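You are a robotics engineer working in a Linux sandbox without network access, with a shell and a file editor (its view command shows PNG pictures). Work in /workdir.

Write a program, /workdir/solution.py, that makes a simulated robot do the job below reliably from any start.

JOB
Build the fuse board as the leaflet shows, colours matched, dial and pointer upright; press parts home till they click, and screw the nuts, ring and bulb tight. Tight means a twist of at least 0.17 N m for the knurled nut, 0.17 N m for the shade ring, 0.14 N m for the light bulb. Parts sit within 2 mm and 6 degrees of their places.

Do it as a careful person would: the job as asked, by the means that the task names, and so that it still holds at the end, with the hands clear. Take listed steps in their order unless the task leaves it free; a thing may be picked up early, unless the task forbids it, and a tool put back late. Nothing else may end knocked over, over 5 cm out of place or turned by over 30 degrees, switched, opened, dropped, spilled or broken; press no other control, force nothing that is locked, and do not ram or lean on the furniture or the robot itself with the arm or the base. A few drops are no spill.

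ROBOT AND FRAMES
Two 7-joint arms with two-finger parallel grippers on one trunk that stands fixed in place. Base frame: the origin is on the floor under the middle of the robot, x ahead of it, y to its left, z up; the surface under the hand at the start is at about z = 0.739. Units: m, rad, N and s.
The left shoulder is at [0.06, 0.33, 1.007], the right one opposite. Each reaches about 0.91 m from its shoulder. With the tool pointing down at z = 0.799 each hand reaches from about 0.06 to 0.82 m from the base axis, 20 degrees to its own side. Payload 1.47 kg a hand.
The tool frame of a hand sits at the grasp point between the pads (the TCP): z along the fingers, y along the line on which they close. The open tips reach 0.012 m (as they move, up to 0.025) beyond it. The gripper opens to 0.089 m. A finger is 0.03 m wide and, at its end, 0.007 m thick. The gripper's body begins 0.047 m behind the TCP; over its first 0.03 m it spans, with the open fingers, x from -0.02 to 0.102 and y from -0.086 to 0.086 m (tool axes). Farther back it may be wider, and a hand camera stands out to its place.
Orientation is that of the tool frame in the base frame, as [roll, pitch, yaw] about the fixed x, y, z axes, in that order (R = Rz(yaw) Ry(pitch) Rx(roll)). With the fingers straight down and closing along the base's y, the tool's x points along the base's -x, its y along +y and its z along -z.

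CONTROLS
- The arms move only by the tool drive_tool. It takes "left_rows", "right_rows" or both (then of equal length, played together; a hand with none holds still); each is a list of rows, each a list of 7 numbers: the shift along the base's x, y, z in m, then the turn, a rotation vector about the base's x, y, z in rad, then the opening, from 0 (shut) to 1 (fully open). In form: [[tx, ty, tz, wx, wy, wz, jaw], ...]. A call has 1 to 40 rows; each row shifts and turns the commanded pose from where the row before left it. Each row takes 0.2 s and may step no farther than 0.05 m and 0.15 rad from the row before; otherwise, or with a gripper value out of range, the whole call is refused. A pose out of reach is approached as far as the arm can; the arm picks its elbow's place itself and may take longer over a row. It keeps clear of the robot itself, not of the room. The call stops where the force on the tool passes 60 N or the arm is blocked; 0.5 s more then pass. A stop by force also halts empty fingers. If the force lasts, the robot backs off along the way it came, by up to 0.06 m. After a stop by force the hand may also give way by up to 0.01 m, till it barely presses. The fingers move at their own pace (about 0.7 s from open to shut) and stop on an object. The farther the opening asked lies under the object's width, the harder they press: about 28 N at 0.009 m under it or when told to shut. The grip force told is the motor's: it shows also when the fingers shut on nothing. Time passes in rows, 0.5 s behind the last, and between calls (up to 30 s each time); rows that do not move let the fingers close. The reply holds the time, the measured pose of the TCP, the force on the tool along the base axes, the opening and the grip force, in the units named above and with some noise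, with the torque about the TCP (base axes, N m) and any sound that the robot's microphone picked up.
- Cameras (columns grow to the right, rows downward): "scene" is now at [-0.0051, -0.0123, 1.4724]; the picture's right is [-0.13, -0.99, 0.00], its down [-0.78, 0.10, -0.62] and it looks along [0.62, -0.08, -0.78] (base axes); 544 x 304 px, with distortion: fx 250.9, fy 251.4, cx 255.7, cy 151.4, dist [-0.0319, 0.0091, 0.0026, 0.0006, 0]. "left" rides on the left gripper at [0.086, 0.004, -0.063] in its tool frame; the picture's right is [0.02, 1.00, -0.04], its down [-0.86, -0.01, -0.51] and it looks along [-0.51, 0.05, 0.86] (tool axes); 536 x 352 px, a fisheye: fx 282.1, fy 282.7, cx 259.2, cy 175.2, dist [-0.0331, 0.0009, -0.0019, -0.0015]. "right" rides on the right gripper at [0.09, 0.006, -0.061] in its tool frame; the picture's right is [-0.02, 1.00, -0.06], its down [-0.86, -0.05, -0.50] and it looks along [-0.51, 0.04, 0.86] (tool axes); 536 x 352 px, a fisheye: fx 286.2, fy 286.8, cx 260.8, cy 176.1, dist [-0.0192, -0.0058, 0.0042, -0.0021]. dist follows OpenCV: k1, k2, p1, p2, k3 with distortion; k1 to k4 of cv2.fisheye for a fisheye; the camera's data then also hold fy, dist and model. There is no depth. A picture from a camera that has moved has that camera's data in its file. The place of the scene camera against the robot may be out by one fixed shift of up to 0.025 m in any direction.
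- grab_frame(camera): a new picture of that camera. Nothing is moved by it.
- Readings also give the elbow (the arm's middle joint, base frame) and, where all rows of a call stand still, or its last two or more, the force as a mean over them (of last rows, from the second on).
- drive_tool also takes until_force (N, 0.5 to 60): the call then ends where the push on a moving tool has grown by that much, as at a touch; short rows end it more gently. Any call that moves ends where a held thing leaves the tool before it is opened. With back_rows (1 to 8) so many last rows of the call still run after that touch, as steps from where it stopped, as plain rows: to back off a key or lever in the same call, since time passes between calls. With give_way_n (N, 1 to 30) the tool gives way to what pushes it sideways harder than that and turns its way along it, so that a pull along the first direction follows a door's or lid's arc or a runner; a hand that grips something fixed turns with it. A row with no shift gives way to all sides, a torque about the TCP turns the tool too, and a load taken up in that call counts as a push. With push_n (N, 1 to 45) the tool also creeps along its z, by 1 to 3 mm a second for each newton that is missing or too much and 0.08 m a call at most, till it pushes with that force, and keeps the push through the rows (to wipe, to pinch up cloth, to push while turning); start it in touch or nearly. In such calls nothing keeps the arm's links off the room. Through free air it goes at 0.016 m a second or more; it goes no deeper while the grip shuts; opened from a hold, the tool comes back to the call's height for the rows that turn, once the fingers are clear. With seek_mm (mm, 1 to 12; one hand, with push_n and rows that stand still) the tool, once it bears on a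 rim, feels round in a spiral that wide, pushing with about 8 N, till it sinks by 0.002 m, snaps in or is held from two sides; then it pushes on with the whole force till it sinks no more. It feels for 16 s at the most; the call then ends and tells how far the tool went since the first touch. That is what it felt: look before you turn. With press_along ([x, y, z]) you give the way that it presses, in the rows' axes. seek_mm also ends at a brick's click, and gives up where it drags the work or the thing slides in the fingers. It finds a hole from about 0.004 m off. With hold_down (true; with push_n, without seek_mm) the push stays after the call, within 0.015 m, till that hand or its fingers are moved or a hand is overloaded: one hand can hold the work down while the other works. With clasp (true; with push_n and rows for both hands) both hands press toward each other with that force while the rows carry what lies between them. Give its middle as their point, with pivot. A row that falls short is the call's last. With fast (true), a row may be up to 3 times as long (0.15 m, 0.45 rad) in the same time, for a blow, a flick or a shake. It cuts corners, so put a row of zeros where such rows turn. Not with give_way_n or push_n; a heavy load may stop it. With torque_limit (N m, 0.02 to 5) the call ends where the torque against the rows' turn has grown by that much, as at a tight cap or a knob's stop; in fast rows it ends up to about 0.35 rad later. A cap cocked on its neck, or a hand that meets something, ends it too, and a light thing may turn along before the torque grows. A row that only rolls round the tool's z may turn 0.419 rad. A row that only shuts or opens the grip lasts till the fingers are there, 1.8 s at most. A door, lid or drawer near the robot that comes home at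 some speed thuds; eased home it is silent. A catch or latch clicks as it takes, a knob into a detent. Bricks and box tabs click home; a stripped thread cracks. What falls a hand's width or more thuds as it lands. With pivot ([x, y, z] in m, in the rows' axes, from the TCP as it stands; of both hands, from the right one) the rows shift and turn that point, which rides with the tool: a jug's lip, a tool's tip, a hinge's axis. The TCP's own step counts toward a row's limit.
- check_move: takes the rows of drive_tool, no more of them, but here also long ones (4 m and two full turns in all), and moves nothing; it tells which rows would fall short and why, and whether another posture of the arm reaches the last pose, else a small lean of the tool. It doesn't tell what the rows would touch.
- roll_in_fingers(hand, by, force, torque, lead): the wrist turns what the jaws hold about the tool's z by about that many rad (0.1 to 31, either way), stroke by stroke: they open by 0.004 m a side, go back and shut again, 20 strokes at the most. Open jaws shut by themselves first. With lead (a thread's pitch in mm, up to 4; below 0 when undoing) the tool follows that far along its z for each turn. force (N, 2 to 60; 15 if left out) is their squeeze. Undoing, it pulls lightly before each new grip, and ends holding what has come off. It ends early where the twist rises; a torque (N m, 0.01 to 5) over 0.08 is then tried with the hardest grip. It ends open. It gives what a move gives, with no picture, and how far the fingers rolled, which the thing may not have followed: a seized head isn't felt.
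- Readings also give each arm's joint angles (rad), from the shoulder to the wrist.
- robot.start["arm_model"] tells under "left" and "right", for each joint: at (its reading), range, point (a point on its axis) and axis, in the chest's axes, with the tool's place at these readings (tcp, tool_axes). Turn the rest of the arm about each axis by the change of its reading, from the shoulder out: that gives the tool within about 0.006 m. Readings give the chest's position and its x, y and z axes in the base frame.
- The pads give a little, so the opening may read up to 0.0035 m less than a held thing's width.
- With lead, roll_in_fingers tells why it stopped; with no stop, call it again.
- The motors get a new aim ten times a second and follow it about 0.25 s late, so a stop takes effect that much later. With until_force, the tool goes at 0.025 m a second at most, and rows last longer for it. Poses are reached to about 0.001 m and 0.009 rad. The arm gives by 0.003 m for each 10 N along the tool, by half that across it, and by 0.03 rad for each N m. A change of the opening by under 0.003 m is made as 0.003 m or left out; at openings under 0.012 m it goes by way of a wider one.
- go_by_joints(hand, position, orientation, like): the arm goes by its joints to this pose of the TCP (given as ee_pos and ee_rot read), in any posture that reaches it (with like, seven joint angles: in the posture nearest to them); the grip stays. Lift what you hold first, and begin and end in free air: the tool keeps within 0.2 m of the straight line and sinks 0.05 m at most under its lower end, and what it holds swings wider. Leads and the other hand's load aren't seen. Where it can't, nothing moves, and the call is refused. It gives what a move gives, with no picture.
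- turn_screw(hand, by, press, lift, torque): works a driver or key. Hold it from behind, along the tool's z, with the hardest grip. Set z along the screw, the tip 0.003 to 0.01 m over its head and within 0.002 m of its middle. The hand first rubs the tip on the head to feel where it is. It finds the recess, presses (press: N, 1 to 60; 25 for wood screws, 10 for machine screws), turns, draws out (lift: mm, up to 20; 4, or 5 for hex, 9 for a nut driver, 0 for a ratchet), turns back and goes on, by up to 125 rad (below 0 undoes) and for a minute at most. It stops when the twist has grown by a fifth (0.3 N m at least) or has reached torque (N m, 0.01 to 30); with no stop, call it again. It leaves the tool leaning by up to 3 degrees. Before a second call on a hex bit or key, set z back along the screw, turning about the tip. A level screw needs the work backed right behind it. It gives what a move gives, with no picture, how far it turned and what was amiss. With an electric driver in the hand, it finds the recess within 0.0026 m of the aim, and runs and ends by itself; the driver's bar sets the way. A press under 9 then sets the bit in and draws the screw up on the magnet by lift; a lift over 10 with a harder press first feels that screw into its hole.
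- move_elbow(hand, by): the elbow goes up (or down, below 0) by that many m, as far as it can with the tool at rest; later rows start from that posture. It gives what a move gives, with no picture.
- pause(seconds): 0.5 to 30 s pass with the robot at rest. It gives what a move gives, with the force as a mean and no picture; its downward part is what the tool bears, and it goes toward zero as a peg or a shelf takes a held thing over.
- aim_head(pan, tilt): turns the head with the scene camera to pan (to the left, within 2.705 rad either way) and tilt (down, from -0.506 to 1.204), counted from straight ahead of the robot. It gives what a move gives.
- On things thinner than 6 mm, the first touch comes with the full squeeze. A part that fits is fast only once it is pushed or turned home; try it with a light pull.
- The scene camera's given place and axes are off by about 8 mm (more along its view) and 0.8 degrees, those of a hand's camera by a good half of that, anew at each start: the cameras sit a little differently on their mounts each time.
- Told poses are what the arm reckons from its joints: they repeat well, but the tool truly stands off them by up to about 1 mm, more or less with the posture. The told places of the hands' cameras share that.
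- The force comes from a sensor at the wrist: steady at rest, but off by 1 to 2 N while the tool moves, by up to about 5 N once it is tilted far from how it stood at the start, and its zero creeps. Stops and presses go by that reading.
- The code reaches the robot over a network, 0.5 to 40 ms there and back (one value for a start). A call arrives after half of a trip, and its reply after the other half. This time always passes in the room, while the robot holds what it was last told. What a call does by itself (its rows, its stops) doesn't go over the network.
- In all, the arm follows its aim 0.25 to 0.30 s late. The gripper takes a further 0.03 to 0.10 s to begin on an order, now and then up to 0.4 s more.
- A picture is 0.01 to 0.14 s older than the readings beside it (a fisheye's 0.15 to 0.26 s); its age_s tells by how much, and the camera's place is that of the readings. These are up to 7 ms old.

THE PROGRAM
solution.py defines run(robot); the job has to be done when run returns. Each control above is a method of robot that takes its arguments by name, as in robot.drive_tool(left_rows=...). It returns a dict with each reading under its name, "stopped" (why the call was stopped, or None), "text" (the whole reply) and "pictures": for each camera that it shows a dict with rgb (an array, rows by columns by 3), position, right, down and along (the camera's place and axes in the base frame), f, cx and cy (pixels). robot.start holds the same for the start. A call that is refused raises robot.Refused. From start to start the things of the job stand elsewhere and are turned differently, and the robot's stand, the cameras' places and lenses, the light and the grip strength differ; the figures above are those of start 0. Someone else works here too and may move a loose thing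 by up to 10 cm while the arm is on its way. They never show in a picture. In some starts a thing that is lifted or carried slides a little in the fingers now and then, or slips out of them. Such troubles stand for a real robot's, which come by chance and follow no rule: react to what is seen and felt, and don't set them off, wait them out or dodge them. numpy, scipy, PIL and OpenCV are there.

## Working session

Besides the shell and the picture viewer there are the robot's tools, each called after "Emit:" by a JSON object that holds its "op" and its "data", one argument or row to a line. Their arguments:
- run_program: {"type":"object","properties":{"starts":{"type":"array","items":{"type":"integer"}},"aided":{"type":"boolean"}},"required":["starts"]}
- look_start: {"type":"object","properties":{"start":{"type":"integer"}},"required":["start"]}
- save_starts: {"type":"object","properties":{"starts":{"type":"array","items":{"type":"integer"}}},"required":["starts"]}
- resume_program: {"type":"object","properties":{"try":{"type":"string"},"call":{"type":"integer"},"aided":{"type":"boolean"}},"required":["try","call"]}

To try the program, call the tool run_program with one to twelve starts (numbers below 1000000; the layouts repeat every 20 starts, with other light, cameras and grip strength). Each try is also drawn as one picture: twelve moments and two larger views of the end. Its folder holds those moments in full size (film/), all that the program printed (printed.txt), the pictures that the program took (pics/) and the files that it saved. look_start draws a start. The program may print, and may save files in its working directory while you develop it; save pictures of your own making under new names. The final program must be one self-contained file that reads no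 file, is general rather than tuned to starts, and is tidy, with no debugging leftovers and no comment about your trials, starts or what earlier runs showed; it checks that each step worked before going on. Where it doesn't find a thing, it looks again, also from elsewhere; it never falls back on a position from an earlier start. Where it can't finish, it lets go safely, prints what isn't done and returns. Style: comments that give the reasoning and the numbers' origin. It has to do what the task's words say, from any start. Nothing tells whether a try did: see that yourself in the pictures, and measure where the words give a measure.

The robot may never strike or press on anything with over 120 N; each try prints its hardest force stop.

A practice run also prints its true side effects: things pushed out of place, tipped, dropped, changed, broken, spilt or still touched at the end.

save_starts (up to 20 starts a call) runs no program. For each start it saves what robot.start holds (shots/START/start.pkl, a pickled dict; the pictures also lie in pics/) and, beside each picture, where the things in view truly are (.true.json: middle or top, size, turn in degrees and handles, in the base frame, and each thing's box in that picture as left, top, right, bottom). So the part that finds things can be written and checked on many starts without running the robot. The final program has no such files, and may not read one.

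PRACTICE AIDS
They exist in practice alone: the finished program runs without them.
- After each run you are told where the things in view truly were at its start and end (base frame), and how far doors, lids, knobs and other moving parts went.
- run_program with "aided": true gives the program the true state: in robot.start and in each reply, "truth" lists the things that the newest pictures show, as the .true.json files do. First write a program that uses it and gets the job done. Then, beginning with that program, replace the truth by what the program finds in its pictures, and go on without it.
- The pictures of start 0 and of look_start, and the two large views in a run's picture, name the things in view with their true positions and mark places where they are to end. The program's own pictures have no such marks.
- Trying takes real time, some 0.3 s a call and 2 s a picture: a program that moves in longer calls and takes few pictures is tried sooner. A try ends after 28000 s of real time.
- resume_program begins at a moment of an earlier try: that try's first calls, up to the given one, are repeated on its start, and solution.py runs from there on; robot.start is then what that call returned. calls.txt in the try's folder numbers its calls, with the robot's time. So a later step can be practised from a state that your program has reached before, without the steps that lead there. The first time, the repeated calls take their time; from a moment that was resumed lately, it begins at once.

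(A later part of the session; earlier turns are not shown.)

View /workdir/v/a.png

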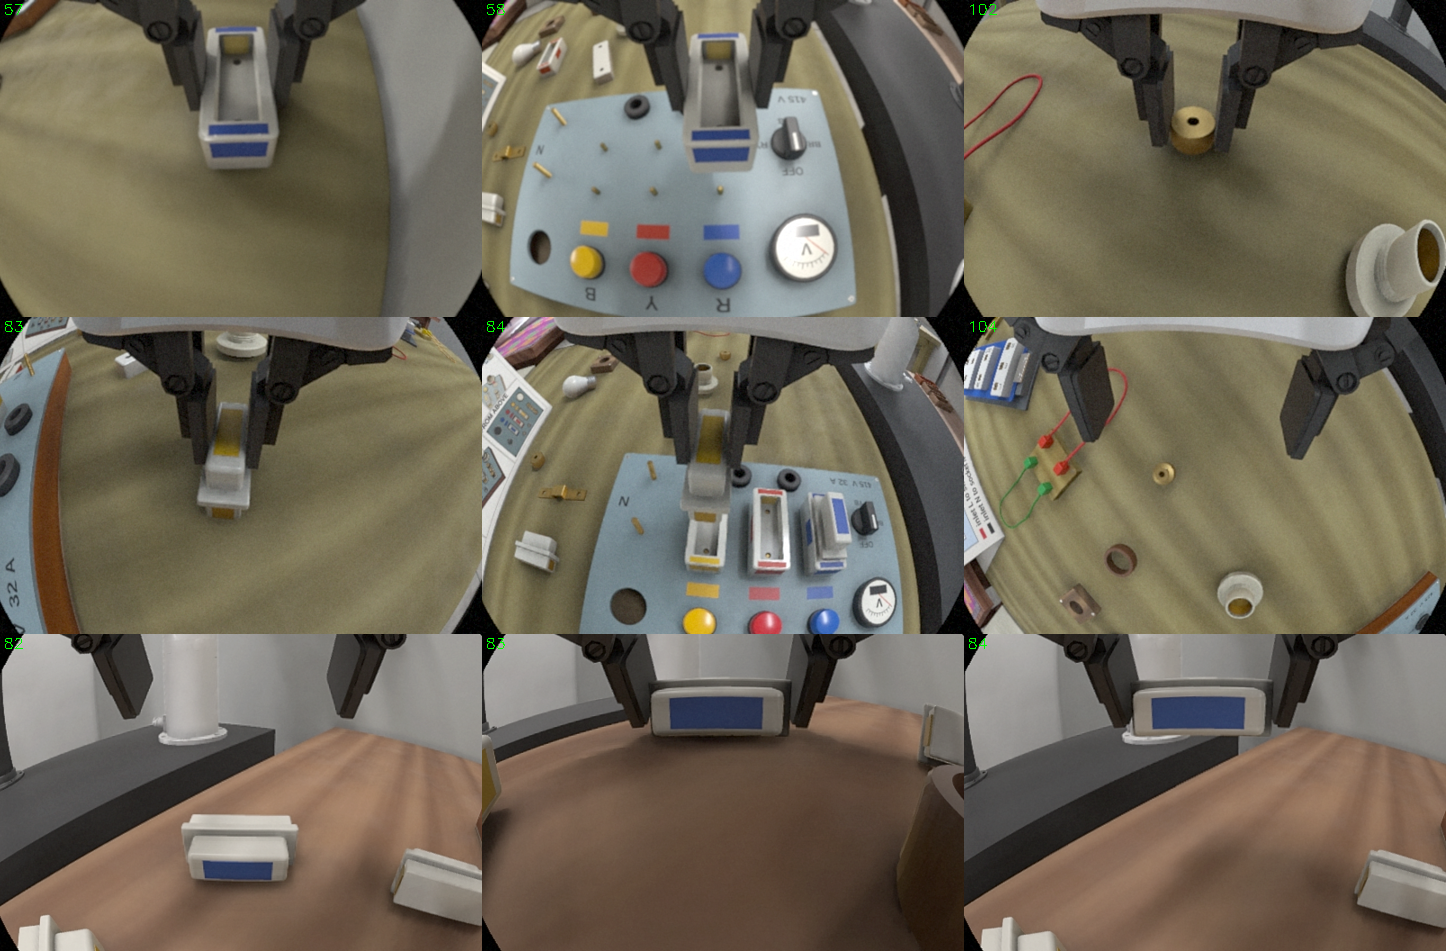

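```bash
cd /workdir && ls && wc -l src/*.py && cat src/a_head.py src/b_shapes.py
```

```text
cache
dev
pics
runs
shots
solution.py
src
start0
t.py
v
   95 src/a_head.py
  271 src/b_shapes.py
  193 src/c_view.py
   70 src/d_kin.py
  163 src/e_bench.py
  200 src/f_arm.py
  122 src/g_kinds.py
  163 src/h_find.py
  161 src/i_plan.py
  192 src/j_scene.py
  246 src/k_job.py
 1876 total
"""Builds the fuse board from the loose parts on the bench.

Lengths are metres, except in the drawings of the parts: those are millimetres of a kit whose
board is 330 mm long. A kit differs from it by one common factor, which is measured on the board.
"""
import collections
import contextlib
import itertools

import cv2
import numpy as np
from scipy import ndimage
from scipy.spatial.transform import Rotation

cv2.setNumThreads(1)

MM = 0.001
DEG = np.pi / 180
X, Y, Z = np.eye(3)
CHANCE = np.random.default_rng(0)       # varies a retry


class Trouble(Exception):
    """A step did not work out; the caller looks again and retries."""


# ---------------------------------------------------------------------------------------------
# Poses are 4 x 4 matrices.

def unit(v):
    return v / (np.linalg.norm(v, axis=-1, keepdims=True) + 1e-12)


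def dot(a, b):
    return np.einsum('...i,...i->...', a, b)


def cross(a, b):
    return a[..., [1, 2, 0]] * b[..., [2, 0, 1]] - a[..., [2, 0, 1]] * b[..., [1, 2, 0]]


def wrap(angle):
    return (angle + np.pi) % (2 * np.pi) - np.pi


def pose(at=(0, 0, 0), axes=np.eye(3)):
    T = np.eye(4)
    T[:3, :3], T[:3, 3] = axes, at
    return T


def turn(vector):
    return pose(axes=cv2.Rodrigues(np.array(vector, float))[0])


def turn_of(T):
    return Rotation.from_matrix(T[:3, :3]).as_rotvec()


def inverse(T):
    return pose(-T[:3, :3].T @ T[:3, 3], T[:3, :3].T)


def apply(T, points):
    return np.asarray(points) @ T[:3, :3].T + T[:3, 3]


def nudged(T, shift=(0, 0, 0), spin=(0, 0, 0)):
    """T shifted along, and turned in place about, the outer frame's axes."""
    return pose(T[:3, 3] + shift, turn(spin)[:3, :3] @ T[:3, :3])


def distance(A, B):
    return np.linalg.norm(A[:3, 3] - B[:3, 3])


def angle_between(a, b):
    return np.arccos(np.clip(dot(unit(a), unit(b)), -1, 1))


def swing(a, b):
    """The shortest turn that takes direction a to direction b."""
    return unit(cross(a, b)) * angle_between(a, b)


def circle(n):
    a = np.arange(n) * 2 * np.pi / n
    return np.stack([np.cos(a), np.sin(a), 0 * a], 1)


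def spread(a, b, step):
    """The middles of equal pieces of the line from a to b, each at most one step long."""
    a, b = np.array(a, float), np.array(b, float)
    n = max(1, int(np.ceil(np.linalg.norm(b - a) / step)))
    return a + np.multiply.outer((np.arange(n) + 0.5) / n, b - a)


# ---------------------------------------------------------------------------------------------
# Drawings of the parts, measured in close-up pictures. z is up as the part sits on the board,
# y points to the board's top edge, and the origin is in the middle of the underside.

WHITE, BLACK, BRASS, BROWN, STEEL, TIMBER, TINT, PANEL, ANY = range(9)


class Shape:
    """A union of convex pieces, with samples of its edges (to fit) and skin (to compare colours).

    An edge sample is: point, tangent, the normals of both faces, radius of its rounding, length,
    weight when it is no outline, piece. A skin sample is: point, normal, area, paint, piece.
    """

    def __init__(self, step=2.5):
        self.step, self.edges, self.skin, self.hulls, self.corners = step, [], [], [], []

    def _add(self, table, points, *columns):
        columns = [np.broadcast_to(c, (len(points), np.shape(c)[-1] if np.ndim(c) else 1))
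                   for c in (*columns, len(self.hulls) - 1)]
        table.append(np.hstack([points, *columns]))

    def _line(self, a, b, n1, n2, radius, weight):
        points = spread(a, b, self.step)
        length = np.linalg.norm(b - a) / len(points)
        self._add(self.edges, points, unit(b - a), n1, n2, radius, length, weight)

    def _rim(self, middle, r, n1, n2, weight):
        out = circle(max(10, int(2 * np.pi * r / self.step)))
        self._add(self.edges, middle + r * out, cross(Z, out), n1[0] * out + n1[1] * Z,
                  n2[0] * out + n2[1] * Z, 0, 2 * np.pi * r / len(out), weight)

    def _face(self, middle, u, v, normal, paint):
        step = 1.4 * self.step
        points = (middle + spread(-u, u, step)[:, None] + spread(-v, v, step)).reshape(-1, 3)
        self._add(self.skin, points, normal, 4 * np.linalg.norm(cross(u, v)) / len(points), paint)

    def _paint(self, inside, paint):
        for samples in self.skin:
            samples[inside(samples[:, :3]), 7] = paint

    def box(self, width, length, z0, z1, paint, radius=0.0, y=0.0):
        middle, half = np.array([0, y, (z0 + z1) / 2]), np.array([width, length, z1 - z0]) / 2
        normals = np.vstack([np.eye(3), -np.eye(3)])
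        self.hulls.append(np.c_[normals, normals @ middle + np.r_[half, half]])
        self.corners.append(middle + half * list(itertools.product((-1, 1), repeat=3)))
        for a, b, c in ((X, Y, Z), (Y, Z, X), (Z, X, Y)):
            for s in (-1, 1):
                self._face(middle + s * a * half, b * half, c * half, s * a, paint)
                for t in (-1, 1):
                    at, way = middle + (s * b + t * c) * (half - radius), a * (half - radius)
                    self._line(at - way, at + way, s * b, t * c, radius, 0)
        return self

    def turned(self, profile, paint, at=(0, 0), marks=()):
        """A convex body of revolution from (radius, z) pairs; marks are rims that always show."""
        at, out = np.array([*at, 0.0]), circle(16)
        p = np.array([(0, profile[0][1]), *profile, (0, profile[-1][1])], float)
        normals = unit(np.diff(p, axis=0))[:, ::-1] * (1, -1)
        planes = [np.c_[n[0] * out + n[1] * Z, np.full(16, n @ q)] for n, q in zip(normals, p)]
        self.hulls.append(np.unique(np.vstack(planes).round(6), axis=0))
        self.hulls[-1][:, 3] += self.hulls[-1][:, :3] @ at
        self.corners.append(np.vstack([at + r * circle(24) + z * Z for r, z in profile]))
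        for i, (r, z) in enumerate(profile):
            self._rim(at + z * Z, r, normals[i], normals[i + 1], i in marks)
        for a, b, n in zip(p, p[1:], normals):
            rings = spread(a, b, self.step)
            length, way = np.linalg.norm(b - a) / len(rings), unit(b - a)
            for r, z in rings:
                out = circle(max(4, int(np.pi * r / self.step)))
                self._add(self.skin, at + r * out + z * Z, n[0] * out + n[1] * Z,
                          2 * np.pi * r * length / len(out), paint)
                if n[0] > 0.01:
                    out, sides = circle(72)[::2], n[0] * circle(72)[1::2] + n[1] * Z
                    self._add(self.edges, at + r * out + z * Z, way[0] * out + way[1] * Z,
                              sides, np.roll(sides, 1, 0), 0, length, 0)
        return self

    def label(self, middle, size, normal, paint):
        """A painted rectangle on the last piece."""
        middle, half = np.array(middle, float), np.array(size) / 2
        u, v = np.diag(half)[half > 0]
        self.skin = [s[(np.abs(s[:, :3] - middle) > half + 0.5).any(1)] for s in self.skin]
        self._face(middle, u, v, normal, paint)
        for a, b in ((u, v), (-u, v), (v, u), (-v, u)):
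            self._line(middle + a - b, middle + a + b, normal, normal, 0, 1)
        return self

    def hole(self, middle, r, facing=1, weight=1, paint=ANY):
        """The mouth of a bore along z in the last piece; with no weight only its near rim counts."""
        middle = np.array(middle, float)
        self._paint(lambda p: np.linalg.norm((p - middle) * (1, 1, 50), axis=1) < r, paint)
        self._rim(middle, r, (0, facing), (0, facing) if weight else (-0.95, 0.3 * facing), weight)
        return self

    def bore(self, r, top, paint):
        """A wide hole right through the last piece: its far wall shows down to the ground."""
        self.hole((0, 0, top), r).hole((0, 0, 0), r, -1)._rim(0 * Z, r, (-1, -0.1), (-1, -0.1), 1)
        for z in np.array([0.2, 0.5, 0.8]) * top:
            self._add(self.skin, r * circle(24) + z * Z, -circle(24), np.pi * r * top / 36, paint)
        return self

    def scaled(self, factor):
        """A copy in metres, ready for use."""
        new, k = Shape(), factor * MM
        new.edges, new.skin = np.vstack(self.edges), np.vstack(self.skin)
        new.edges[:, [0, 1, 2, 12, 13]] *= k
        new.skin[:, [0, 1, 2, 6]] *= k, k, k, k * k
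        new.hulls = np.vstack(self.hulls) * (1, 1, 1, k)
        new.first_plane = np.cumsum([0] + [len(h) for h in self.hulls[:-1]])
        new.corners = [c * k for c in self.corners]
        new.outer = np.vstack(new.corners)
        new.middle = new.outer[:, 2].max() / 2 * Z
        new.radius = np.linalg.norm(new.outer - new.middle, axis=1).max()
        return new

    def join(self, other, T):
        """Adds the pieces of another scaled shape, which sits at T."""
        for name, vectors in (('edges', (3, 6, 9)), ('skin', (3,))):
            samples = getattr(other, name).copy()
            samples[:, :3], samples[:, -1] = apply(T, samples[:, :3]), samples[:, -1] + len(self.corners)
            for i in vectors:
                samples[:, i:i + 3] = samples[:, i:i + 3] @ T[:3, :3].T
            setattr(self, name, np.vstack([getattr(self, name), samples]))
        normals = other.hulls[:, :3] @ T[:3, :3].T
        self.first_plane = np.r_[self.first_plane, other.first_plane + len(self.hulls)]
        self.hulls = np.vstack([self.hulls, np.c_[normals, other.hulls[:, 3] + normals @ T[:3, 3]]])
        self.corners += [apply(T, corners) for corners in other.corners]

    def hides(self, points, eye, piece=None):
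        """Which points have a piece, other than their own, between them and the eye."""
        normals, offsets = self.hulls[:, :3].astype('f4'), self.hulls[:, 3].astype('f4') - 0.25 * MM
        here = normals @ points.T.astype('f4') - offsets[:, None]
        slope = (normals @ eye.astype('f4') - offsets)[:, None] - here + 1e-12
        meet = -here / slope
        enter = np.maximum.reduceat(np.where(slope < 0, meet, 0), self.first_plane)
        leave = np.minimum.reduceat(np.where(slope > 0, meet, 1), self.first_plane)
        hit = enter < leave
        if piece is not None:
            hit[piece.astype(int), np.arange(len(points))] = False
        return hit.any(0)

    def edges_seen(self, eye):
        """Points on, and strokes along, the outlines and painted edges that the eye sees."""
        e = self.edges
        sight = eye - e[:, :3]
        d1, d2 = dot(sight, e[:, 6:9]), dot(sight, e[:, 9:12])
        keep = (d1 * d2 < 0) | ((d1 > 0) & (e[:, 14] > 0))
        e, d1, d2 = e[keep], np.abs(d1[keep, None]), np.abs(d2[keep, None])
        points = e[:, :3] + e[:, 12:13] * unit(e[:, 6:9] * d2 + e[:, 9:12] * d1)
        free = ~self.hides(points, eye, e[:, 15])
        return points[free], e[free, 3:6] * e[free, 13:14]

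    def skin_seen(self, eye):
        """Points, apparent areas and paints of the skin that the eye sees."""
        facing = dot(unit(eye - self.skin[:, :3]), self.skin[:, 3:6])
        s, facing = self.skin[facing > 0.2], facing[facing > 0.2]
        free = ~self.hides(s[:, :3], eye, s[:, 8])
        return s[free, :3], s[free, 6] * facing[free], s[free, 7].astype(int)


# Places on the board's panel.
BOARD_SIZE, PANEL_TOP = (330, 220), 40
WAYS = (-55, 0, 55)
LAMP_Y, PATCH_Y, FUSE_Y = 68, 37, -18
METER_AT, KNOB_AT, HOLDER_AT, NEUTRAL_AT = (-118, 55), (-118, -40), (120, 62), (120, -44)
BUSHES_AT = ((-28, -86), (28, -86))
STUDS_AT = ((120, -12), (120, -76))


def draw_board():
    def peg(at, r, top, paint):
        s.turned([(r, PANEL_TOP), (r, top - 1.5), (r - 1, top)], paint, at)

    s = Shape(4).box(*BOARD_SIZE, PANEL_TOP - 4.5, PANEL_TOP, PANEL)
    holes = [(METER_AT, 23), (HOLDER_AT, 17.5), *[(at, 9.7) for at in BUSHES_AT]]
    for at, r in holes + [((x, LAMP_Y), 10.9) for x in WAYS]:
        s.hole((*at, PANEL_TOP), r, weight=0)
    s.step = 2.5
    for x in WAYS:
        s.label((x, PATCH_Y, PANEL_TOP), (28, 12, 0), Z, TINT)
    for x, y in itertools.product(WAYS, (-22, 22)):
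        peg((x, FUSE_Y + y), 2.4, 50, BRASS)
    for at in STUDS_AT:
        peg(at, 2.85, 69, BRASS)
    peg(KNOB_AT, 3, 51.5, STEEL)
    s.step = 12
    return s.box(*BOARD_SIZE, 0, PANEL_TOP - 4.5, ANY)


def draw_bush():
    s = Shape().turned([(8.4, 0), (9.4, 1), (9.4, 11)], BLACK)
    return s.turned([(13.3, 11.5), (13.3, 20), (12, 21.4)], BLACK).hole((0, 0, 21.4), 6.2, weight=0)


def draw_lamp():
    s = Shape().turned([(9.5, 0), (10.5, 1.3), (10.5, 21)], BLACK)
    s.turned([(14.5, 21), (14.5, 25.5)], BLACK)
    return s.turned([(13, 25.5), (12.9, 32.5), (11.9, 35.8), (9.6, 37.6)], TINT, marks=[0])


def draw_knob():
    s = Shape().turned([(17, 0), (17, 3.3), (15.2, 5)], BLACK)
    s.box(11, 34, 5, 22, BLACK, 1.6, y=2)
    return s.label((0, 10, 22), (3, 15.5, 0), Z, WHITE)


def draw_meter():
    s = Shape().turned([(21.2, 0), (22.5, 1.3), (22.5, 20)], BLACK)
    s.turned([(27, 20), (27, 32), (25.8, 33.2)], BLACK).hole((0, 0, 33.2), 23.3, paint=WHITE)
    return s.label((0, -13, 33.2), (23, 9, 0), Z, BLACK)


def draw_base():
    s = Shape().box(32, 78, 0, 28.2, WHITE, 2.3)
    s.label((0, 0, 28.2), (19.6, 59.6, 0), Z, ANY)
    for side in (-1, 1):
        s.label((0, 34.2 * side, 28.2), (24, 5.8, 0), Z, TINT)
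        s.label((0, 39 * side, 18), (24, 0, 12), side * Y, TINT)
        s.label((16 * side, 0, 18), (0, 25, 12), side * X, TINT)
    return s


def draw_carrier():
    s = Shape().box(18, 57, 0, 16, WHITE, 0.6)
    for side in (-1, 1):
        s.label((0, 28.5 * side, 8), (11, 0, 12.5), side * Y, BRASS)
    s.box(26, 63, 16, 21, WHITE, 1).box(18.4, 50, 21, 39, WHITE, 2.6)
    return s.label((0, 0, 39), (10, 35, 0), Z, TINT)


def draw_block():
    s = Shape().box(26, 88, 0, 18, WHITE, 1)
    for y in (-32, 32):
        s.hole((0, y, 18), 3.3).hole((0, y, 0), 3.3, -1)
    return s


def draw_link():
    s = Shape()
    for side in (-1, 1):
        s.box(16, 32, 0, 2.6, BRASS, y=26 * side)
        s.hole((0, 32 * side, 2.6), 3.3).hole((0, 32 * side, 0), 3.3, -1)
        s.box(16, 2, 0, 10, BRASS, y=9 * side)
    return s.box(16, 20, 10, 11.8, BRASS)


def draw_nut():
    s = Shape(2).turned([(7.9, 0), (7.9, 4)], BRASS).hole((0, 0, 0), 3.1, -1)
    return s.turned([(12.2, 4), (12.3, 16.8), (11.7, 17.7)], BRASS).hole((0, 0, 17.7), 3.1)


def draw_holder():
    s = Shape().turned([(17, 0), (17, 9)], WHITE).turned([(27, 9), (27, 17.2), (26.3, 18)], WHITE)
    return s.turned([(16.1, 18), (16, 47)], WHITE).hole((0, 0, 47), 13.7)


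def draw_ring():
    return Shape(2).turned([(21.2, 0), (21.3, 15.6)], BROWN).bore(16.7, 15.6, BROWN)


def draw_bulb():
    globe = [(22.6 * np.cos(a), 51 + 22.6 * np.sin(a)) for a in np.arange(-20, 90, 14) * DEG]
    s = Shape().turned([(9.2, 0), (12.7, 2.4), (12.7, 19)], STEEL)
    return s.turned([(13, 19), (14.3, 25)], WHITE).turned([(14.3, 25), *globe], WHITE)


def draw_stand():
    return Shape().box(52, 52, 0, 19, TIMBER, 1.5).hole((0, 0, 19), 13.5, paint=BLACK)
```

```bash
cd /workdir && cat src/c_view.py src/d_kin.py src/e_bench.py
```

```text
# ---------------------------------------------------------------------------------------------
# Pictures, and fitting a drawing to them.

FULL_GAP = 0.089


def fingertip(gap):
    """How far the tips reach beyond the TCP: they ride on 55 mm links, 12 mm open, 25 mm at most."""
    return np.sqrt(0.055 ** 2 - (gap / 2 - 0.009) ** 2) - 0.030


def sample(image, pixels):
    """Bilinear values at an array of (column, row); zero outside the picture."""
    flat = pixels.reshape(-1, 2).astype('f4')
    grid = np.zeros((len(flat) // 256 + 1, 256, 2), 'f4')
    grid.reshape(-1, 2)[:len(flat)] = flat
    values = cv2.remap(image, grid, None, cv2.INTER_LINEAR).reshape(-1, *image.shape[2:])
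    return values[:len(flat)].reshape(pixels.shape[:-1] + image.shape[2:])


class View:
    """One picture of a hand's camera, with the camera's pose and its fisheye lens."""

    def __init__(self, data, side, tool, gap, error):
        self.rgb, self.side, self.tool, self.gap = data['rgb'], side, tool, gap
        axes = np.array([data['right'], data['down'], data['along']]).T
        self.told = pose(data['position'], Rotation.from_matrix(axes).as_matrix())
        self.focal, self.centre = np.array([data['f'], data['fy']]), np.array([data['cx'], data['cy']])
        self.dist = data['dist']
        # Redness, yellowness and brightness, as logarithms: shade then changes only the last.
        logs = np.log(cv2.GaussianBlur(self.rgb.astype('f4'), (0, 0), 0.8) + 6)
        self.tones = cv2.transform(logs, np.array([[1, -1, 0], [0, 1, -1], [1 / 3, 1 / 3, 1 / 3]]))
        self.lens = np.zeros(self.rgb.shape[:2], 'u1')
        self.lens[3:-3, 3:-3] = 255
        # The corners lie outside the lens's circle and are black.
        labels = cv2.connectedComponents((self.rgb.max(2) < 9).astype('u1'))[1]
        corners = np.isin(labels, labels[[0, 0, -1, -1], [0, -1, 0, -1]]) & (labels > 0)
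        rows, columns = np.indices(labels.shape)
        corners &= np.hypot(columns - self.centre[0], rows - self.centre[1]) > 0.85 * data['f']
        self.lens[cv2.dilate(corners.astype('u1'), np.ones((13, 13))) > 0] = 0
        self.correct(error)

    def correct(self, error):
        """Takes the camera's error on its mount into account, and masks the fingers."""
        self.pose, self.valid = self.told @ error, self.lens.copy()
        self.eye = self.pose[:3, 3]
        # Sections of a finger: distance from its tip, inner and outer face, half width (mm).
        sections = ((0, 0, 7, 15), (40, 0, 17, 15), (42, 2, 24, 16), (75, -3, 42, 20))
        for side, pair in itertools.product((-1, 1), (sections[:2], sections[2:])):
            corners = [(s * half * MM, side * (self.gap / 2 + y * MM), fingertip(self.gap) - back * MM)
                       for back, *faces, half in pair for y in faces for s in (-1, 0, 1)]
            outline = cv2.convexHull(self.project(apply(self.tool, corners)).round().astype('i4'))
            cv2.polylines(cv2.fillConvexPoly(self.valid, outline, 0), [outline], True, 0, 10)

    def project(self, points):
        p, k = (np.asarray(points) - self.eye) @ self.pose[:3, :3], self.dist
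        r = np.hypot(p[..., 0], p[..., 1]) + 1e-12
        t = np.arctan2(r, p[..., 2])
        s = np.minimum(t * t, 1.5)
        gain = t * (1 + s * (k[0] + s * (k[1] + s * (k[2] + s * k[3])))) / r
        return p[..., :2] * gain[..., None] * self.focal + self.centre

    def shows(self, pixels):
        return sample(self.valid, pixels) == 255

    def outline(self, shape, T, others=()):
        """The visible edge samples, as points and short strokes along the edges."""
        points, strokes = shape.edges_seen(apply(inverse(T), self.eye))
        points, strokes = apply(T, points), strokes @ T[:3, :3].T
        keep = self.shows(self.project(points)) & ~self.hidden(points, others)
        return points[keep], strokes[keep]

    def hidden(self, points, others):
        hit = np.zeros(len(points), bool)
        for shape, T in others:
            local, eye = apply(inverse(T), points), apply(inverse(T), self.eye)
            miss = np.linalg.norm(cross(unit(eye - local), shape.middle - local), axis=1)
            near = miss < shape.radius
            if near.any():
                hit[near] |= shape.hides(local[near], eye)
        return hit

    def nearest_edges(self, pixels, normals, reach):
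        """How far along each normal the likeliest edge lies (pixels), and how plain it is (0..1)."""
        steps = np.arange(-np.ceil(reach) - 2, np.ceil(reach) + 2.1, 0.5)
        line = pixels[:, None] + steps[:, None] * normals[:, None]
        aside = normals[:, None, ::-1] * (1, -1)
        colour = sample(self.rgb, np.array([line - aside, line, line + aside])).mean(0, dtype='f4')
        rise = np.linalg.norm(colour[:, 4:] + colour[:, 3:-1] - colour[:, 1:-3] - colour[:, :-4], axis=2)
        before, here, after = rise[:, :-2], rise[:, 1:-1], rise[:, 2:]
        steps, rows = steps[3:-3], np.arange(len(pixels))
        merit = np.sqrt(here) * (here > before) * (here >= after) * np.exp(-(steps / reach) ** 2)
        best = merit.argmax(1)
        a, b, c = before[rows, best], here[rows, best], after[rows, best]
        offset = steps[best] + 0.25 * (c - a) / np.maximum(2 * b - a - c, 1e-3)
        return offset.clip(-reach - 1, reach + 1), (merit[rows, best] > 0) * b ** 2 / (b ** 2 + 25 ** 2)

    def agreement(self, shape, T, others=()):
        """The share of the shape's visible edges that lie on edges of the picture."""
        points, strokes = self.outline(shape, T, others)
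        pixels = self.project(points)
        ways = self.project(points + strokes) - pixels
        miss, plain = self.nearest_edges(pixels, unit(ways)[:, ::-1] * (1, -1), 2.5)
        lengths = np.linalg.norm(ways, axis=1)
        allowed = 1 + 0.5 * MM * self.focal[0] / np.linalg.norm(points - self.eye, axis=1)
        return lengths @ (plain * np.exp(-(miss / allowed) ** 2)) / max(lengths.sum(), 20)

    def match(self, points, strokes, reach):
        """For each edge sample: its place, d(pixel)/d(place), its miss and its weight."""
        pixels = self.project(points)
        way = self.project(points + strokes) - pixels
        normals = unit(way)[:, ::-1] * (1, -1)
        miss, plain = self.nearest_edges(pixels, normals, reach)
        slope = dot(self.project(points[:, None] + 1e-5 * np.eye(3)) - pixels[:, None], normals[:, None])
        weight = plain * np.minimum(np.linalg.norm(way, axis=1), 4) / (1 + (miss / (0.4 * reach)) ** 2) ** 2
        return points, slope / 1e-5, miss, weight


def solve(rows, misses, weights, prior):
    """Weighted least squares, with a pull of each unknown towards zero."""
    A, b, w = np.vstack(rows), np.concatenate(misses), np.concatenate(weights)
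    return np.linalg.solve((A.T * w) @ A + np.diag(prior), (A.T * w) @ b)


FLAT = np.eye(6)[[0, 1, 5]]
UPRIGHT = np.eye(6)[[0, 1, 2, 5]]
FREE = np.eye(6)


def fit(shape, T, views, freedom=FLAT, reaches=(6, 4, 3, 2, 2), others=()):
    """Moves the shape, along the given rows of (shift, spin), till its edges lie on the pictures'."""
    for reach in reaches:
        middle = apply(T, shape.middle)
        world, slope, miss, weight = zip(*[v.match(*v.outline(shape, T, others), reach) for v in views])
        rows = [np.c_[s, cross(p - middle, s)] @ freedom.T for p, s in zip(world, slope)]
        # The weak pull keeps still what the pictures can't tell, such as a round part's spin.
        step = solve(rows, miss, weight, freedom ** 2 @ np.repeat([1e5, 100], 3)) @ freedom
        T = pose(middle + step[:3]) @ turn(step[3:]) @ pose(-middle) @ T
    return T


def finger_edges(tool, gap, grown=0.0):
    """Edge samples of the fingers' ends; the lines (mm) count from the pad's face and the tip."""
    lines = np.array([((-12, 0, -0.95), (12, 0, -0.95), Z), ((-15, 0.2, -20), (-15, 0.2, -2), -Y),
                      ((15, 2.5, -1.2), (15, 6, -1.2), Z), ((15, 7.4, -11), (15, 7.4, -1), Y)])
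    rows = np.array([((point + grown * out) * MM + (0, gap / 2, fingertip(gap)), unit(b - a) * MM)
                     for a, b, out in lines for point in spread(a, b, 1.5)])
    rows = np.vstack([rows, rows * (1, -1, 1)])
    return apply(tool, rows[:, 0]), rows[:, 1] @ tool[:3, :3].T


def rough_camera_error(views):
    """The shift of a camera that puts the fingers where the mean of its pictures is dark."""
    view, brightness = views[0], np.mean([v.tones[..., 2] for v in views], 0)
    view.correct(np.eye(4))
    shifts = np.mgrid[-14:15:2, -14:15:2, -24:25:3].reshape(3, -1).T * MM
    moved = shifts[:, None] @ view.pose[:3, :3].T
    outside, inside = (sample(brightness, view.project(finger_edges(view.tool, view.gap, grown)[0] - moved))
                       for grown in (1.5, -1.5))
    return pose(shifts[((outside - inside) * (inside * outside > 0)).sum(1).argmax()])


def calibrate(T, scale, views, errors):
    """Fits the board's pose and size together with each camera's error on its mount.

    The fingers tie each camera to its tool; the arm's way between the pictures gives the size.
    """
    sides, drawing = list(errors), draw_board()
    for reach in (12, 10, 8, 6, 5, 4, 3, 2, 2, 2):
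        shape, rows, misses, weights = drawing.scaled(scale), [], [], []
        for view in views:
            view.correct(errors[view.side])
            for on_board, edges in enumerate((finger_edges(view.tool, view.gap), view.outline(shape, T))):
                points, slope, miss, weight = view.match(*edges, reach)
                arm, axes = points - T[:3, 3], view.pose[:3, :3]
                mount = np.c_[slope @ axes, cross(points - view.eye, slope) @ axes]
                rows.append(np.hstack([on_board * np.c_[slope, cross(arm, slope)[:, 2], dot(arm, slope)],
                                       *[-mount * (side == view.side) for side in sides]]))
                misses.append(miss)
                weights.append(weight)
        # The mounts are told to about 5 mm and half a degree.
        rows.append(np.eye(17)[5:])
        misses.append(-np.concatenate([np.r_[E[:3, 3], turn_of(E)] for E in errors.values()]))
        weights.append(np.tile(np.repeat([5 * MM, 0.5 * DEG], 3), 2) ** -2.0 * 5 * reach ** 2)
        step = solve(rows, misses, weights, np.full(17, 100.0))
        T, scale = nudged(T, step[:3], step[3] * Z), scale * (1 + step[4])
        for side, s in zip(sides, step[5:].reshape(2, 6)):
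            errors[side] = errors[side] @ pose(s[:3]) @ turn(s[3:])
    for view in views:
        view.correct(errors[view.side])
    return T, scale


# ---------------------------------------------------------------------------------------------
# The arms' geometry. The link lengths are those of robot.start["arm_model"] with all joints at
# zero; the left arm counts every other joint the opposite way.

SHOULDER = {'left': np.array([0.06, 0.33, 1.0069]), 'right': np.array([0.06, -0.33, 1.0069])}
JOINT_SIGN = {'left': np.array([-1, 1, -1, 1, -1, 1, -1]), 'right': np.ones(7)}
JOINT_LOW = np.array([-3.054, -2.024, -3.054, -0.052, -3.054, -1.658, -3.054])
JOINT_HIGH = np.array([3.054, 2.059, 3.054, 3.159, 3.054, 3.106, 3.054])
UPPER_ARM, FOREARM = np.array([0.0525, 0, 0.293]), np.array([-0.0775, 0, 0.3425])
WRIST_TO_TCP = np.array([-0.076, 0, 0.2469])
LONGEST_STRETCH = 0.646     # shoulder to wrist; 0.649 is dead straight


def hinge(axis, angles):
    """A stack of turns about y (axis 1) or z (axis 2)."""
    i, j = (axis + 1) % 3, (axis + 2) % 3
    T = np.tile(np.eye(4), (len(angles), 1, 1))
    T[:, i, i] = T[:, j, j] = np.cos(angles)
    T[:, j, i], T[:, i, j] = np.sin(angles), -np.sin(angles)
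    return T


def link_frames(side, joints):
    """Frames of the elbow, the wrist and the tool for each row of joint angles."""
    q = (np.atleast_2d(joints) * JOINT_SIGN[side]).T
    elbow = (pose(SHOULDER[side]) @ hinge(2, q[0]) @ hinge(1, q[1]) @ hinge(2, q[2])
             @ pose(UPPER_ARM) @ hinge(1, q[3]))
    wrist = elbow @ pose(FOREARM) @ hinge(2, q[4]) @ hinge(1, q[5])
    return elbow, wrist, wrist @ pose(WRIST_TO_TCP) @ hinge(2, q[6] + np.pi)


def joint_angles(side, tools, swivel=0.0, bend=1):
    """Joint angles (NaN if there are none) for a stack of tool poses.

    swivel leans the elbow out of the upright plane, towards the right; bend is the sign of the
    sixth joint. The wrist sits beside the tool's axis, in one plane with it and the forearm, so
    its place is found by a few rounds of substitution.
    """
    a, b = np.linalg.norm(UPPER_ARM), np.linalg.norm(FOREARM)
    kink_a, kink_b = np.arcsin(UPPER_ARM[0] / a), np.arcsin(-FOREARM[0] / b)
    along = tools[:, :3, 2]
    flange = tools[:, :3, 3] - WRIST_TO_TCP[2] * along - SHOULDER[side]
    wrist = flange
    for _ in range(8):
        span, line, before = np.linalg.norm(wrist, axis=1, keepdims=True), unit(wrist), wrist
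        left = unit(cross(Z, line))
        up = cross(line, left) * np.cos(swivel) - left * np.sin(swivel)
        at_wrist = np.arccos(np.clip((b * b + span ** 2 - a * a) / (2 * b * span), -1, 1))
        fore = line * np.cos(at_wrist + kink_b) - up * np.sin(at_wrist + kink_b)
        inward = -bend * unit(fore - along * dot(fore, along)[:, None])
        wrist = flange - WRIST_TO_TCP[0] * inward
    at_shoulder = np.arccos(np.clip((a * a + span ** 2 - b * b) / (2 * a * span), -1, 1))
    upper = line * np.cos(at_shoulder + kink_a) + up * np.sin(at_shoulder + kink_a)
    elbow_axis, wrist_axis = cross(up, line), cross(along, inward)
    shoulder_axis = unit(cross(Z, upper))
    shoulder_axis *= np.where(dot(shoulder_axis, elbow_axis) < 0, -1, 1)[:, None]

    def about(axis, u, v):
        return np.arctan2(dot(cross(u, v), axis), dot(u, v))

    q = np.stack([about(Z, Y, shoulder_axis), about(shoulder_axis, Z, upper),
                  about(upper, shoulder_axis, elbow_axis),
                  (at_wrist + at_shoulder)[:, 0] + kink_a + kink_b,
                  about(fore, elbow_axis, wrist_axis), about(wrist_axis, fore, along),
                  about(along, inward, -tools[:, :3, 0])], 1)
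    good = ((span[:, 0] < LONGEST_STRETCH) & (np.linalg.norm(wrist - before, axis=1) < MM)
            & (q > JOINT_LOW + 0.1).all(1) & (q < JOINT_HIGH - 0.1).all(1))
    return np.where(good[:, None], q * JOINT_SIGN[side], np.nan)


# ---------------------------------------------------------------------------------------------
# The room that the arms have: a height map of the bench, the wall on its left, the other arm.

CELL = 2.5 * MM
MAP_CORNER, MAP_SIZE = np.array([0.1, -0.85]), (420, 680)
TALLEST = 0.30      # the leaflet

# Balls that hold the left arm's links, as (x, y, z, radius) in the frames of the elbow, the wrist
# and the tool; measured in the head's pictures. The right arm is their mirror image.
ELBOW_BALLS = np.array([(0, 0, 0, 0.065), (0, 0.08, 0, 0.065), (-0.07, 0.08, 0.02, 0.07),
                        (-0.078, 0.03, 0.11, 0.06), (-0.078, 0, 0.2, 0.05), (-0.078, -0.02, 0.28, 0.06)])
WRIST_BALLS = np.array([(0, -0.02, 0, 0.06), (0, 0.05, -0.03, 0.06), (-0.06, 0.035, -0.03, 0.06),
                        (-0.076, 0, 0.02, 0.05), (-0.076, 0, 0.07, 0.045)])
HAND_BALLS = np.array([(0, 0, -0.1, 0.075), (0.075, 0, -0.07, 0.045), (0, 0, -0.02, 0.06)])


def disc(radius):
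    return cv2.getStructuringElement(cv2.MORPH_ELLIPSE, (2 * radius + 1, 2 * radius + 1))


def carried(frames, points):
    """The points as each of a stack of frames carries them."""
    return points @ frames[:, :3, :3].transpose(0, 2, 1) + frames[:, None, :3, 3]


def finger_points(gap):
    # Sections of a finger: distance from its tip, thickness, half width (mm).
    sections = ((0, 7, 15), (8, 9, 15), (16, 11, 15), (27, 14, 15), (42, 22, 16), (58, 33, 18), (75, 42, 20))
    return np.array([(x * half * MM, side * (gap / 2 + y * MM), fingertip(gap) - back * MM)
                     for back, thickness, half in sections for y in (0, thickness)
                     for x in (-1, -0.5, 0, 0.5, 1) for side in (-1, 1)])


# Points 8 mm inside the gripper's body and its camera.
BODY_POINTS = np.vstack([circle(12) * (0.032, 0.047, 0) + z * Z for z in (-0.06, -0.09, -0.12, -0.15)]
                        + list(itertools.product((0.055, 0.075, 0.096), (-0.015, 0.015), (-0.055, -0.1))))


def arm_balls(side, joints):
    """Centres (for each posture) and radii of the arm's balls; the hand's three come last."""
    frames, mirror = link_frames(side, joints), (1, 1 if side == 'left' else -1, 1)
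    balls = (ELBOW_BALLS, WRIST_BALLS, HAND_BALLS)
    return (np.concatenate([carried(T, b[:, :3] * mirror) for T, b in zip(frames, balls)], 1),
            np.vstack(balls)[:, 3])


class Bench:
    def __init__(self):
        self.top = 0.739        # as the task tells it, till it is measured
        self.wall = None        # normal and offset
        self.wood = {}          # the wood's tones in each camera
        self.clear = np.full(MAP_SIZE, TALLEST, 'f4')       # the least height seen through
        self.maps = None

    def places(self, cells, height=0.0):
        return np.insert(MAP_CORNER + cells * CELL, 2, self.top + height, axis=-1)

    def cells(self, points):
        return ((points[..., :2] - MAP_CORNER) / CELL).round().astype('i4').clip(0, np.subtract(MAP_SIZE, 1))

    def grid(self, stride, height=0.0):
        return self.places(np.moveaxis(np.indices(MAP_SIZE)[:, ::stride, ::stride], 0, -1), height)

    def learn_wood(self, views):
        """Most of the bench before the robot is bare, and wood is warmer than what lies on it."""
        near = self.grid(3)
        near = near[(np.abs(near[..., :2] - (0.45, -0.05)) < (0.12, 0.4)).all(2)]
        for side in {view.side for view in views}:
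            tones = np.vstack([sample(v.tones, v.project(near))[v.shows(v.project(near))]
                               for v in views if v.side == side])
            warmth = tones[:, 0] + tones[:, 1]
            wood = np.median(tones[warmth > np.median(warmth)], 0)
            for _ in range(3):
                wood = np.median(tones[np.linalg.norm((tones - wood)[:, :2], axis=1) < 0.12], 0)
            self.wood[side] = wood

    def bare(self, view):
        """The pixels that show bare wood: its hue, no edge, and part of a large patch."""
        hue = np.linalg.norm((view.tones - self.wood[view.side])[..., :2], axis=2)
        slope = np.sqrt(sum(cv2.Sobel(view.tones, -1, i, 1 - i) ** 2 for i in (0, 1)).sum(2)) / 8
        mask = ((cv2.blur(hue, (3, 3)) < 0.11) & (slope < 0.055) & (view.valid > 0)).astype('u1')
        _, labels, stats, _ = cv2.connectedComponentsWithStats(cv2.morphologyEx(mask, cv2.MORPH_OPEN, disc(2)))
        return ((labels > 0) & (stats[labels, cv2.CC_STAT_AREA] > 400)).astype('u1')

    def carve(self, view):
        """Where bare wood shows through a place, nothing stands that high."""
        bare = self.bare(view)
        for height in (0, 0.015, 0.03, 0.045, 0.06, 0.08):
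            cells = np.argwhere(self.clear > height + MM)
            cells = cells[np.abs(cells - self.cells(view.eye)).max(1) < 0.6 / CELL]
            seen = sample(bare, view.project(self.places(cells, height))) > 0
            self.clear[tuple(cells[seen].T)] = height

    def find_wall(self):
        """The wall runs along the wood's left edge, some 2 cm beyond it."""
        wood = cv2.morphologyEx((self.clear == 0).astype('u1'), cv2.MORPH_OPEN, disc(4))
        rows = np.flatnonzero(wood.any(1))[::2]
        edge = self.places(np.c_[rows, MAP_SIZE[1] - 1 - wood[rows, ::-1].argmax(1)])
        normals = circle(720)[130:231]
        offsets = normals @ edge.T
        beyond = offsets[:, None, :] - offsets[:, :, None]
        support = (np.exp(-(beyond / (5 * MM)) ** 2) - 2 * (beyond > 12 * MM)).sum(2)
        i, j = np.unravel_index(support.argmax(), support.shape)
        self.wall = normals[i], max(offsets[i, j], normals[i] @ SHOULDER['left'] + 0.1) + 0.015

    def stamp(self, things):
        heights = np.zeros(MAP_SIZE, 'f4')
        pieces = [apply(T, corners) for shape, T in things for corners in shape.corners]
        for points in sorted(pieces, key=lambda p: p[:, 2].max()):
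            outline = cv2.convexHull(self.cells(points)[:, ::-1].astype('i4'))
            cv2.fillConvexPoly(heights, outline, points[:, 2].max() - self.top)
        return heights

    def vacate(self, things):
        self.clear[cv2.dilate(self.stamp(things), disc(5)) > 0] = 0

    def furnish(self, things, taken=()):
        """Makes the height maps, widened for fingers, gripper and arm, with these (shape, pose).

        taken: things that are about to be picked up, and so are in nobody's way.
        """
        known = self.stamp(things)
        unknown = np.where(cv2.dilate(known + self.stamp(taken), disc(5)) > 0, 0, self.clear)
        # What was never seen through is taken to rise like the leaflet: by 3 in 2 from its front
        # edge, and steeply from its sides.
        seen, rows = unknown == 0, np.arange(MAP_SIZE[0], dtype='f4')[:, None]
        behind = (rows - np.maximum(np.maximum.accumulate(rows * seen), seen.argmax(0))).clip(0)
        inside = cv2.distanceTransform((~seen).astype('u1'), cv2.DIST_L2, 3)
        ramp = (0.012 + np.minimum(1.5 * behind, 4 * inside) * CELL).astype('f4')
        fine = np.maximum(cv2.dilate(known, disc(1)), np.minimum(unknown, ramp))
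        self.maps = fine, cv2.dilate(fine, disc(4)), cv2.dilate(fine, disc(4), iterations=5)

    def free_spots(self, radius):
        """Roomy places to set a part down: handy for the left arm, for the right, and for both."""
        grid = self.grid(1)
        room = cv2.distanceTransform((self.maps[0] == 0).astype('u1'), cv2.DIST_L2, 5) * CELL - radius
        awkward = [np.abs(np.linalg.norm((grid - at)[..., :2], axis=2) - 0.42) for at in SHOULDER.values()]
        walled = (grid @ self.wall[0] - self.wall[1] + 0.25).clip(0)
        worth = room.clip(None, 0.07) - (room < 0.02) - 0.2 * walled - 0.03 * np.abs(grid[..., 1])
        best = {(worth - 0.8 * a ** 2).argmax() for a in (*awkward, np.maximum(*awkward))}
        return grid.reshape(-1, 3)[sorted(best)]

    def headroom(self, points, level):
        cells = self.cells(points)
        over = points[..., 2] - self.top - self.maps[level][cells[..., 0], cells[..., 1]]
        return np.minimum(over, self.wall[1] - points @ self.wall[0])

    def hand_room(self, tools, gap, level=0):
        """The least clearance of the gripper at each of these poses."""
        return np.minimum(self.headroom(carried(tools, finger_points(gap)), level).min(1),
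                          self.headroom(carried(tools, BODY_POINTS), 1).min(1) - 11 * MM)

    def arm_room(self, arm, joints, other_joints):
        """The least clearance of the links, for each posture, to the room and the rest of the robot."""
        centres, radii = arm_balls(arm.side, joints)
        room = (self.headroom(centres[:, :-3], 2) - radii[:-3]).min(1)
        others, sizes = arm_balls(arm.other.side, other_joints)
        posts = [SHOULDER[side] - drop * Z for side in SHOULDER for drop in (0, 0.1, 0.2)]
        others, sizes = np.vstack([others[0], posts]), np.r_[sizes + 0.02, np.full(6, 0.085)]
        apart = np.linalg.norm(centres[:, :, None] - others, axis=3) - radii[:, None] - sizes
        return np.minimum(room, apart.min((1, 2)))
```

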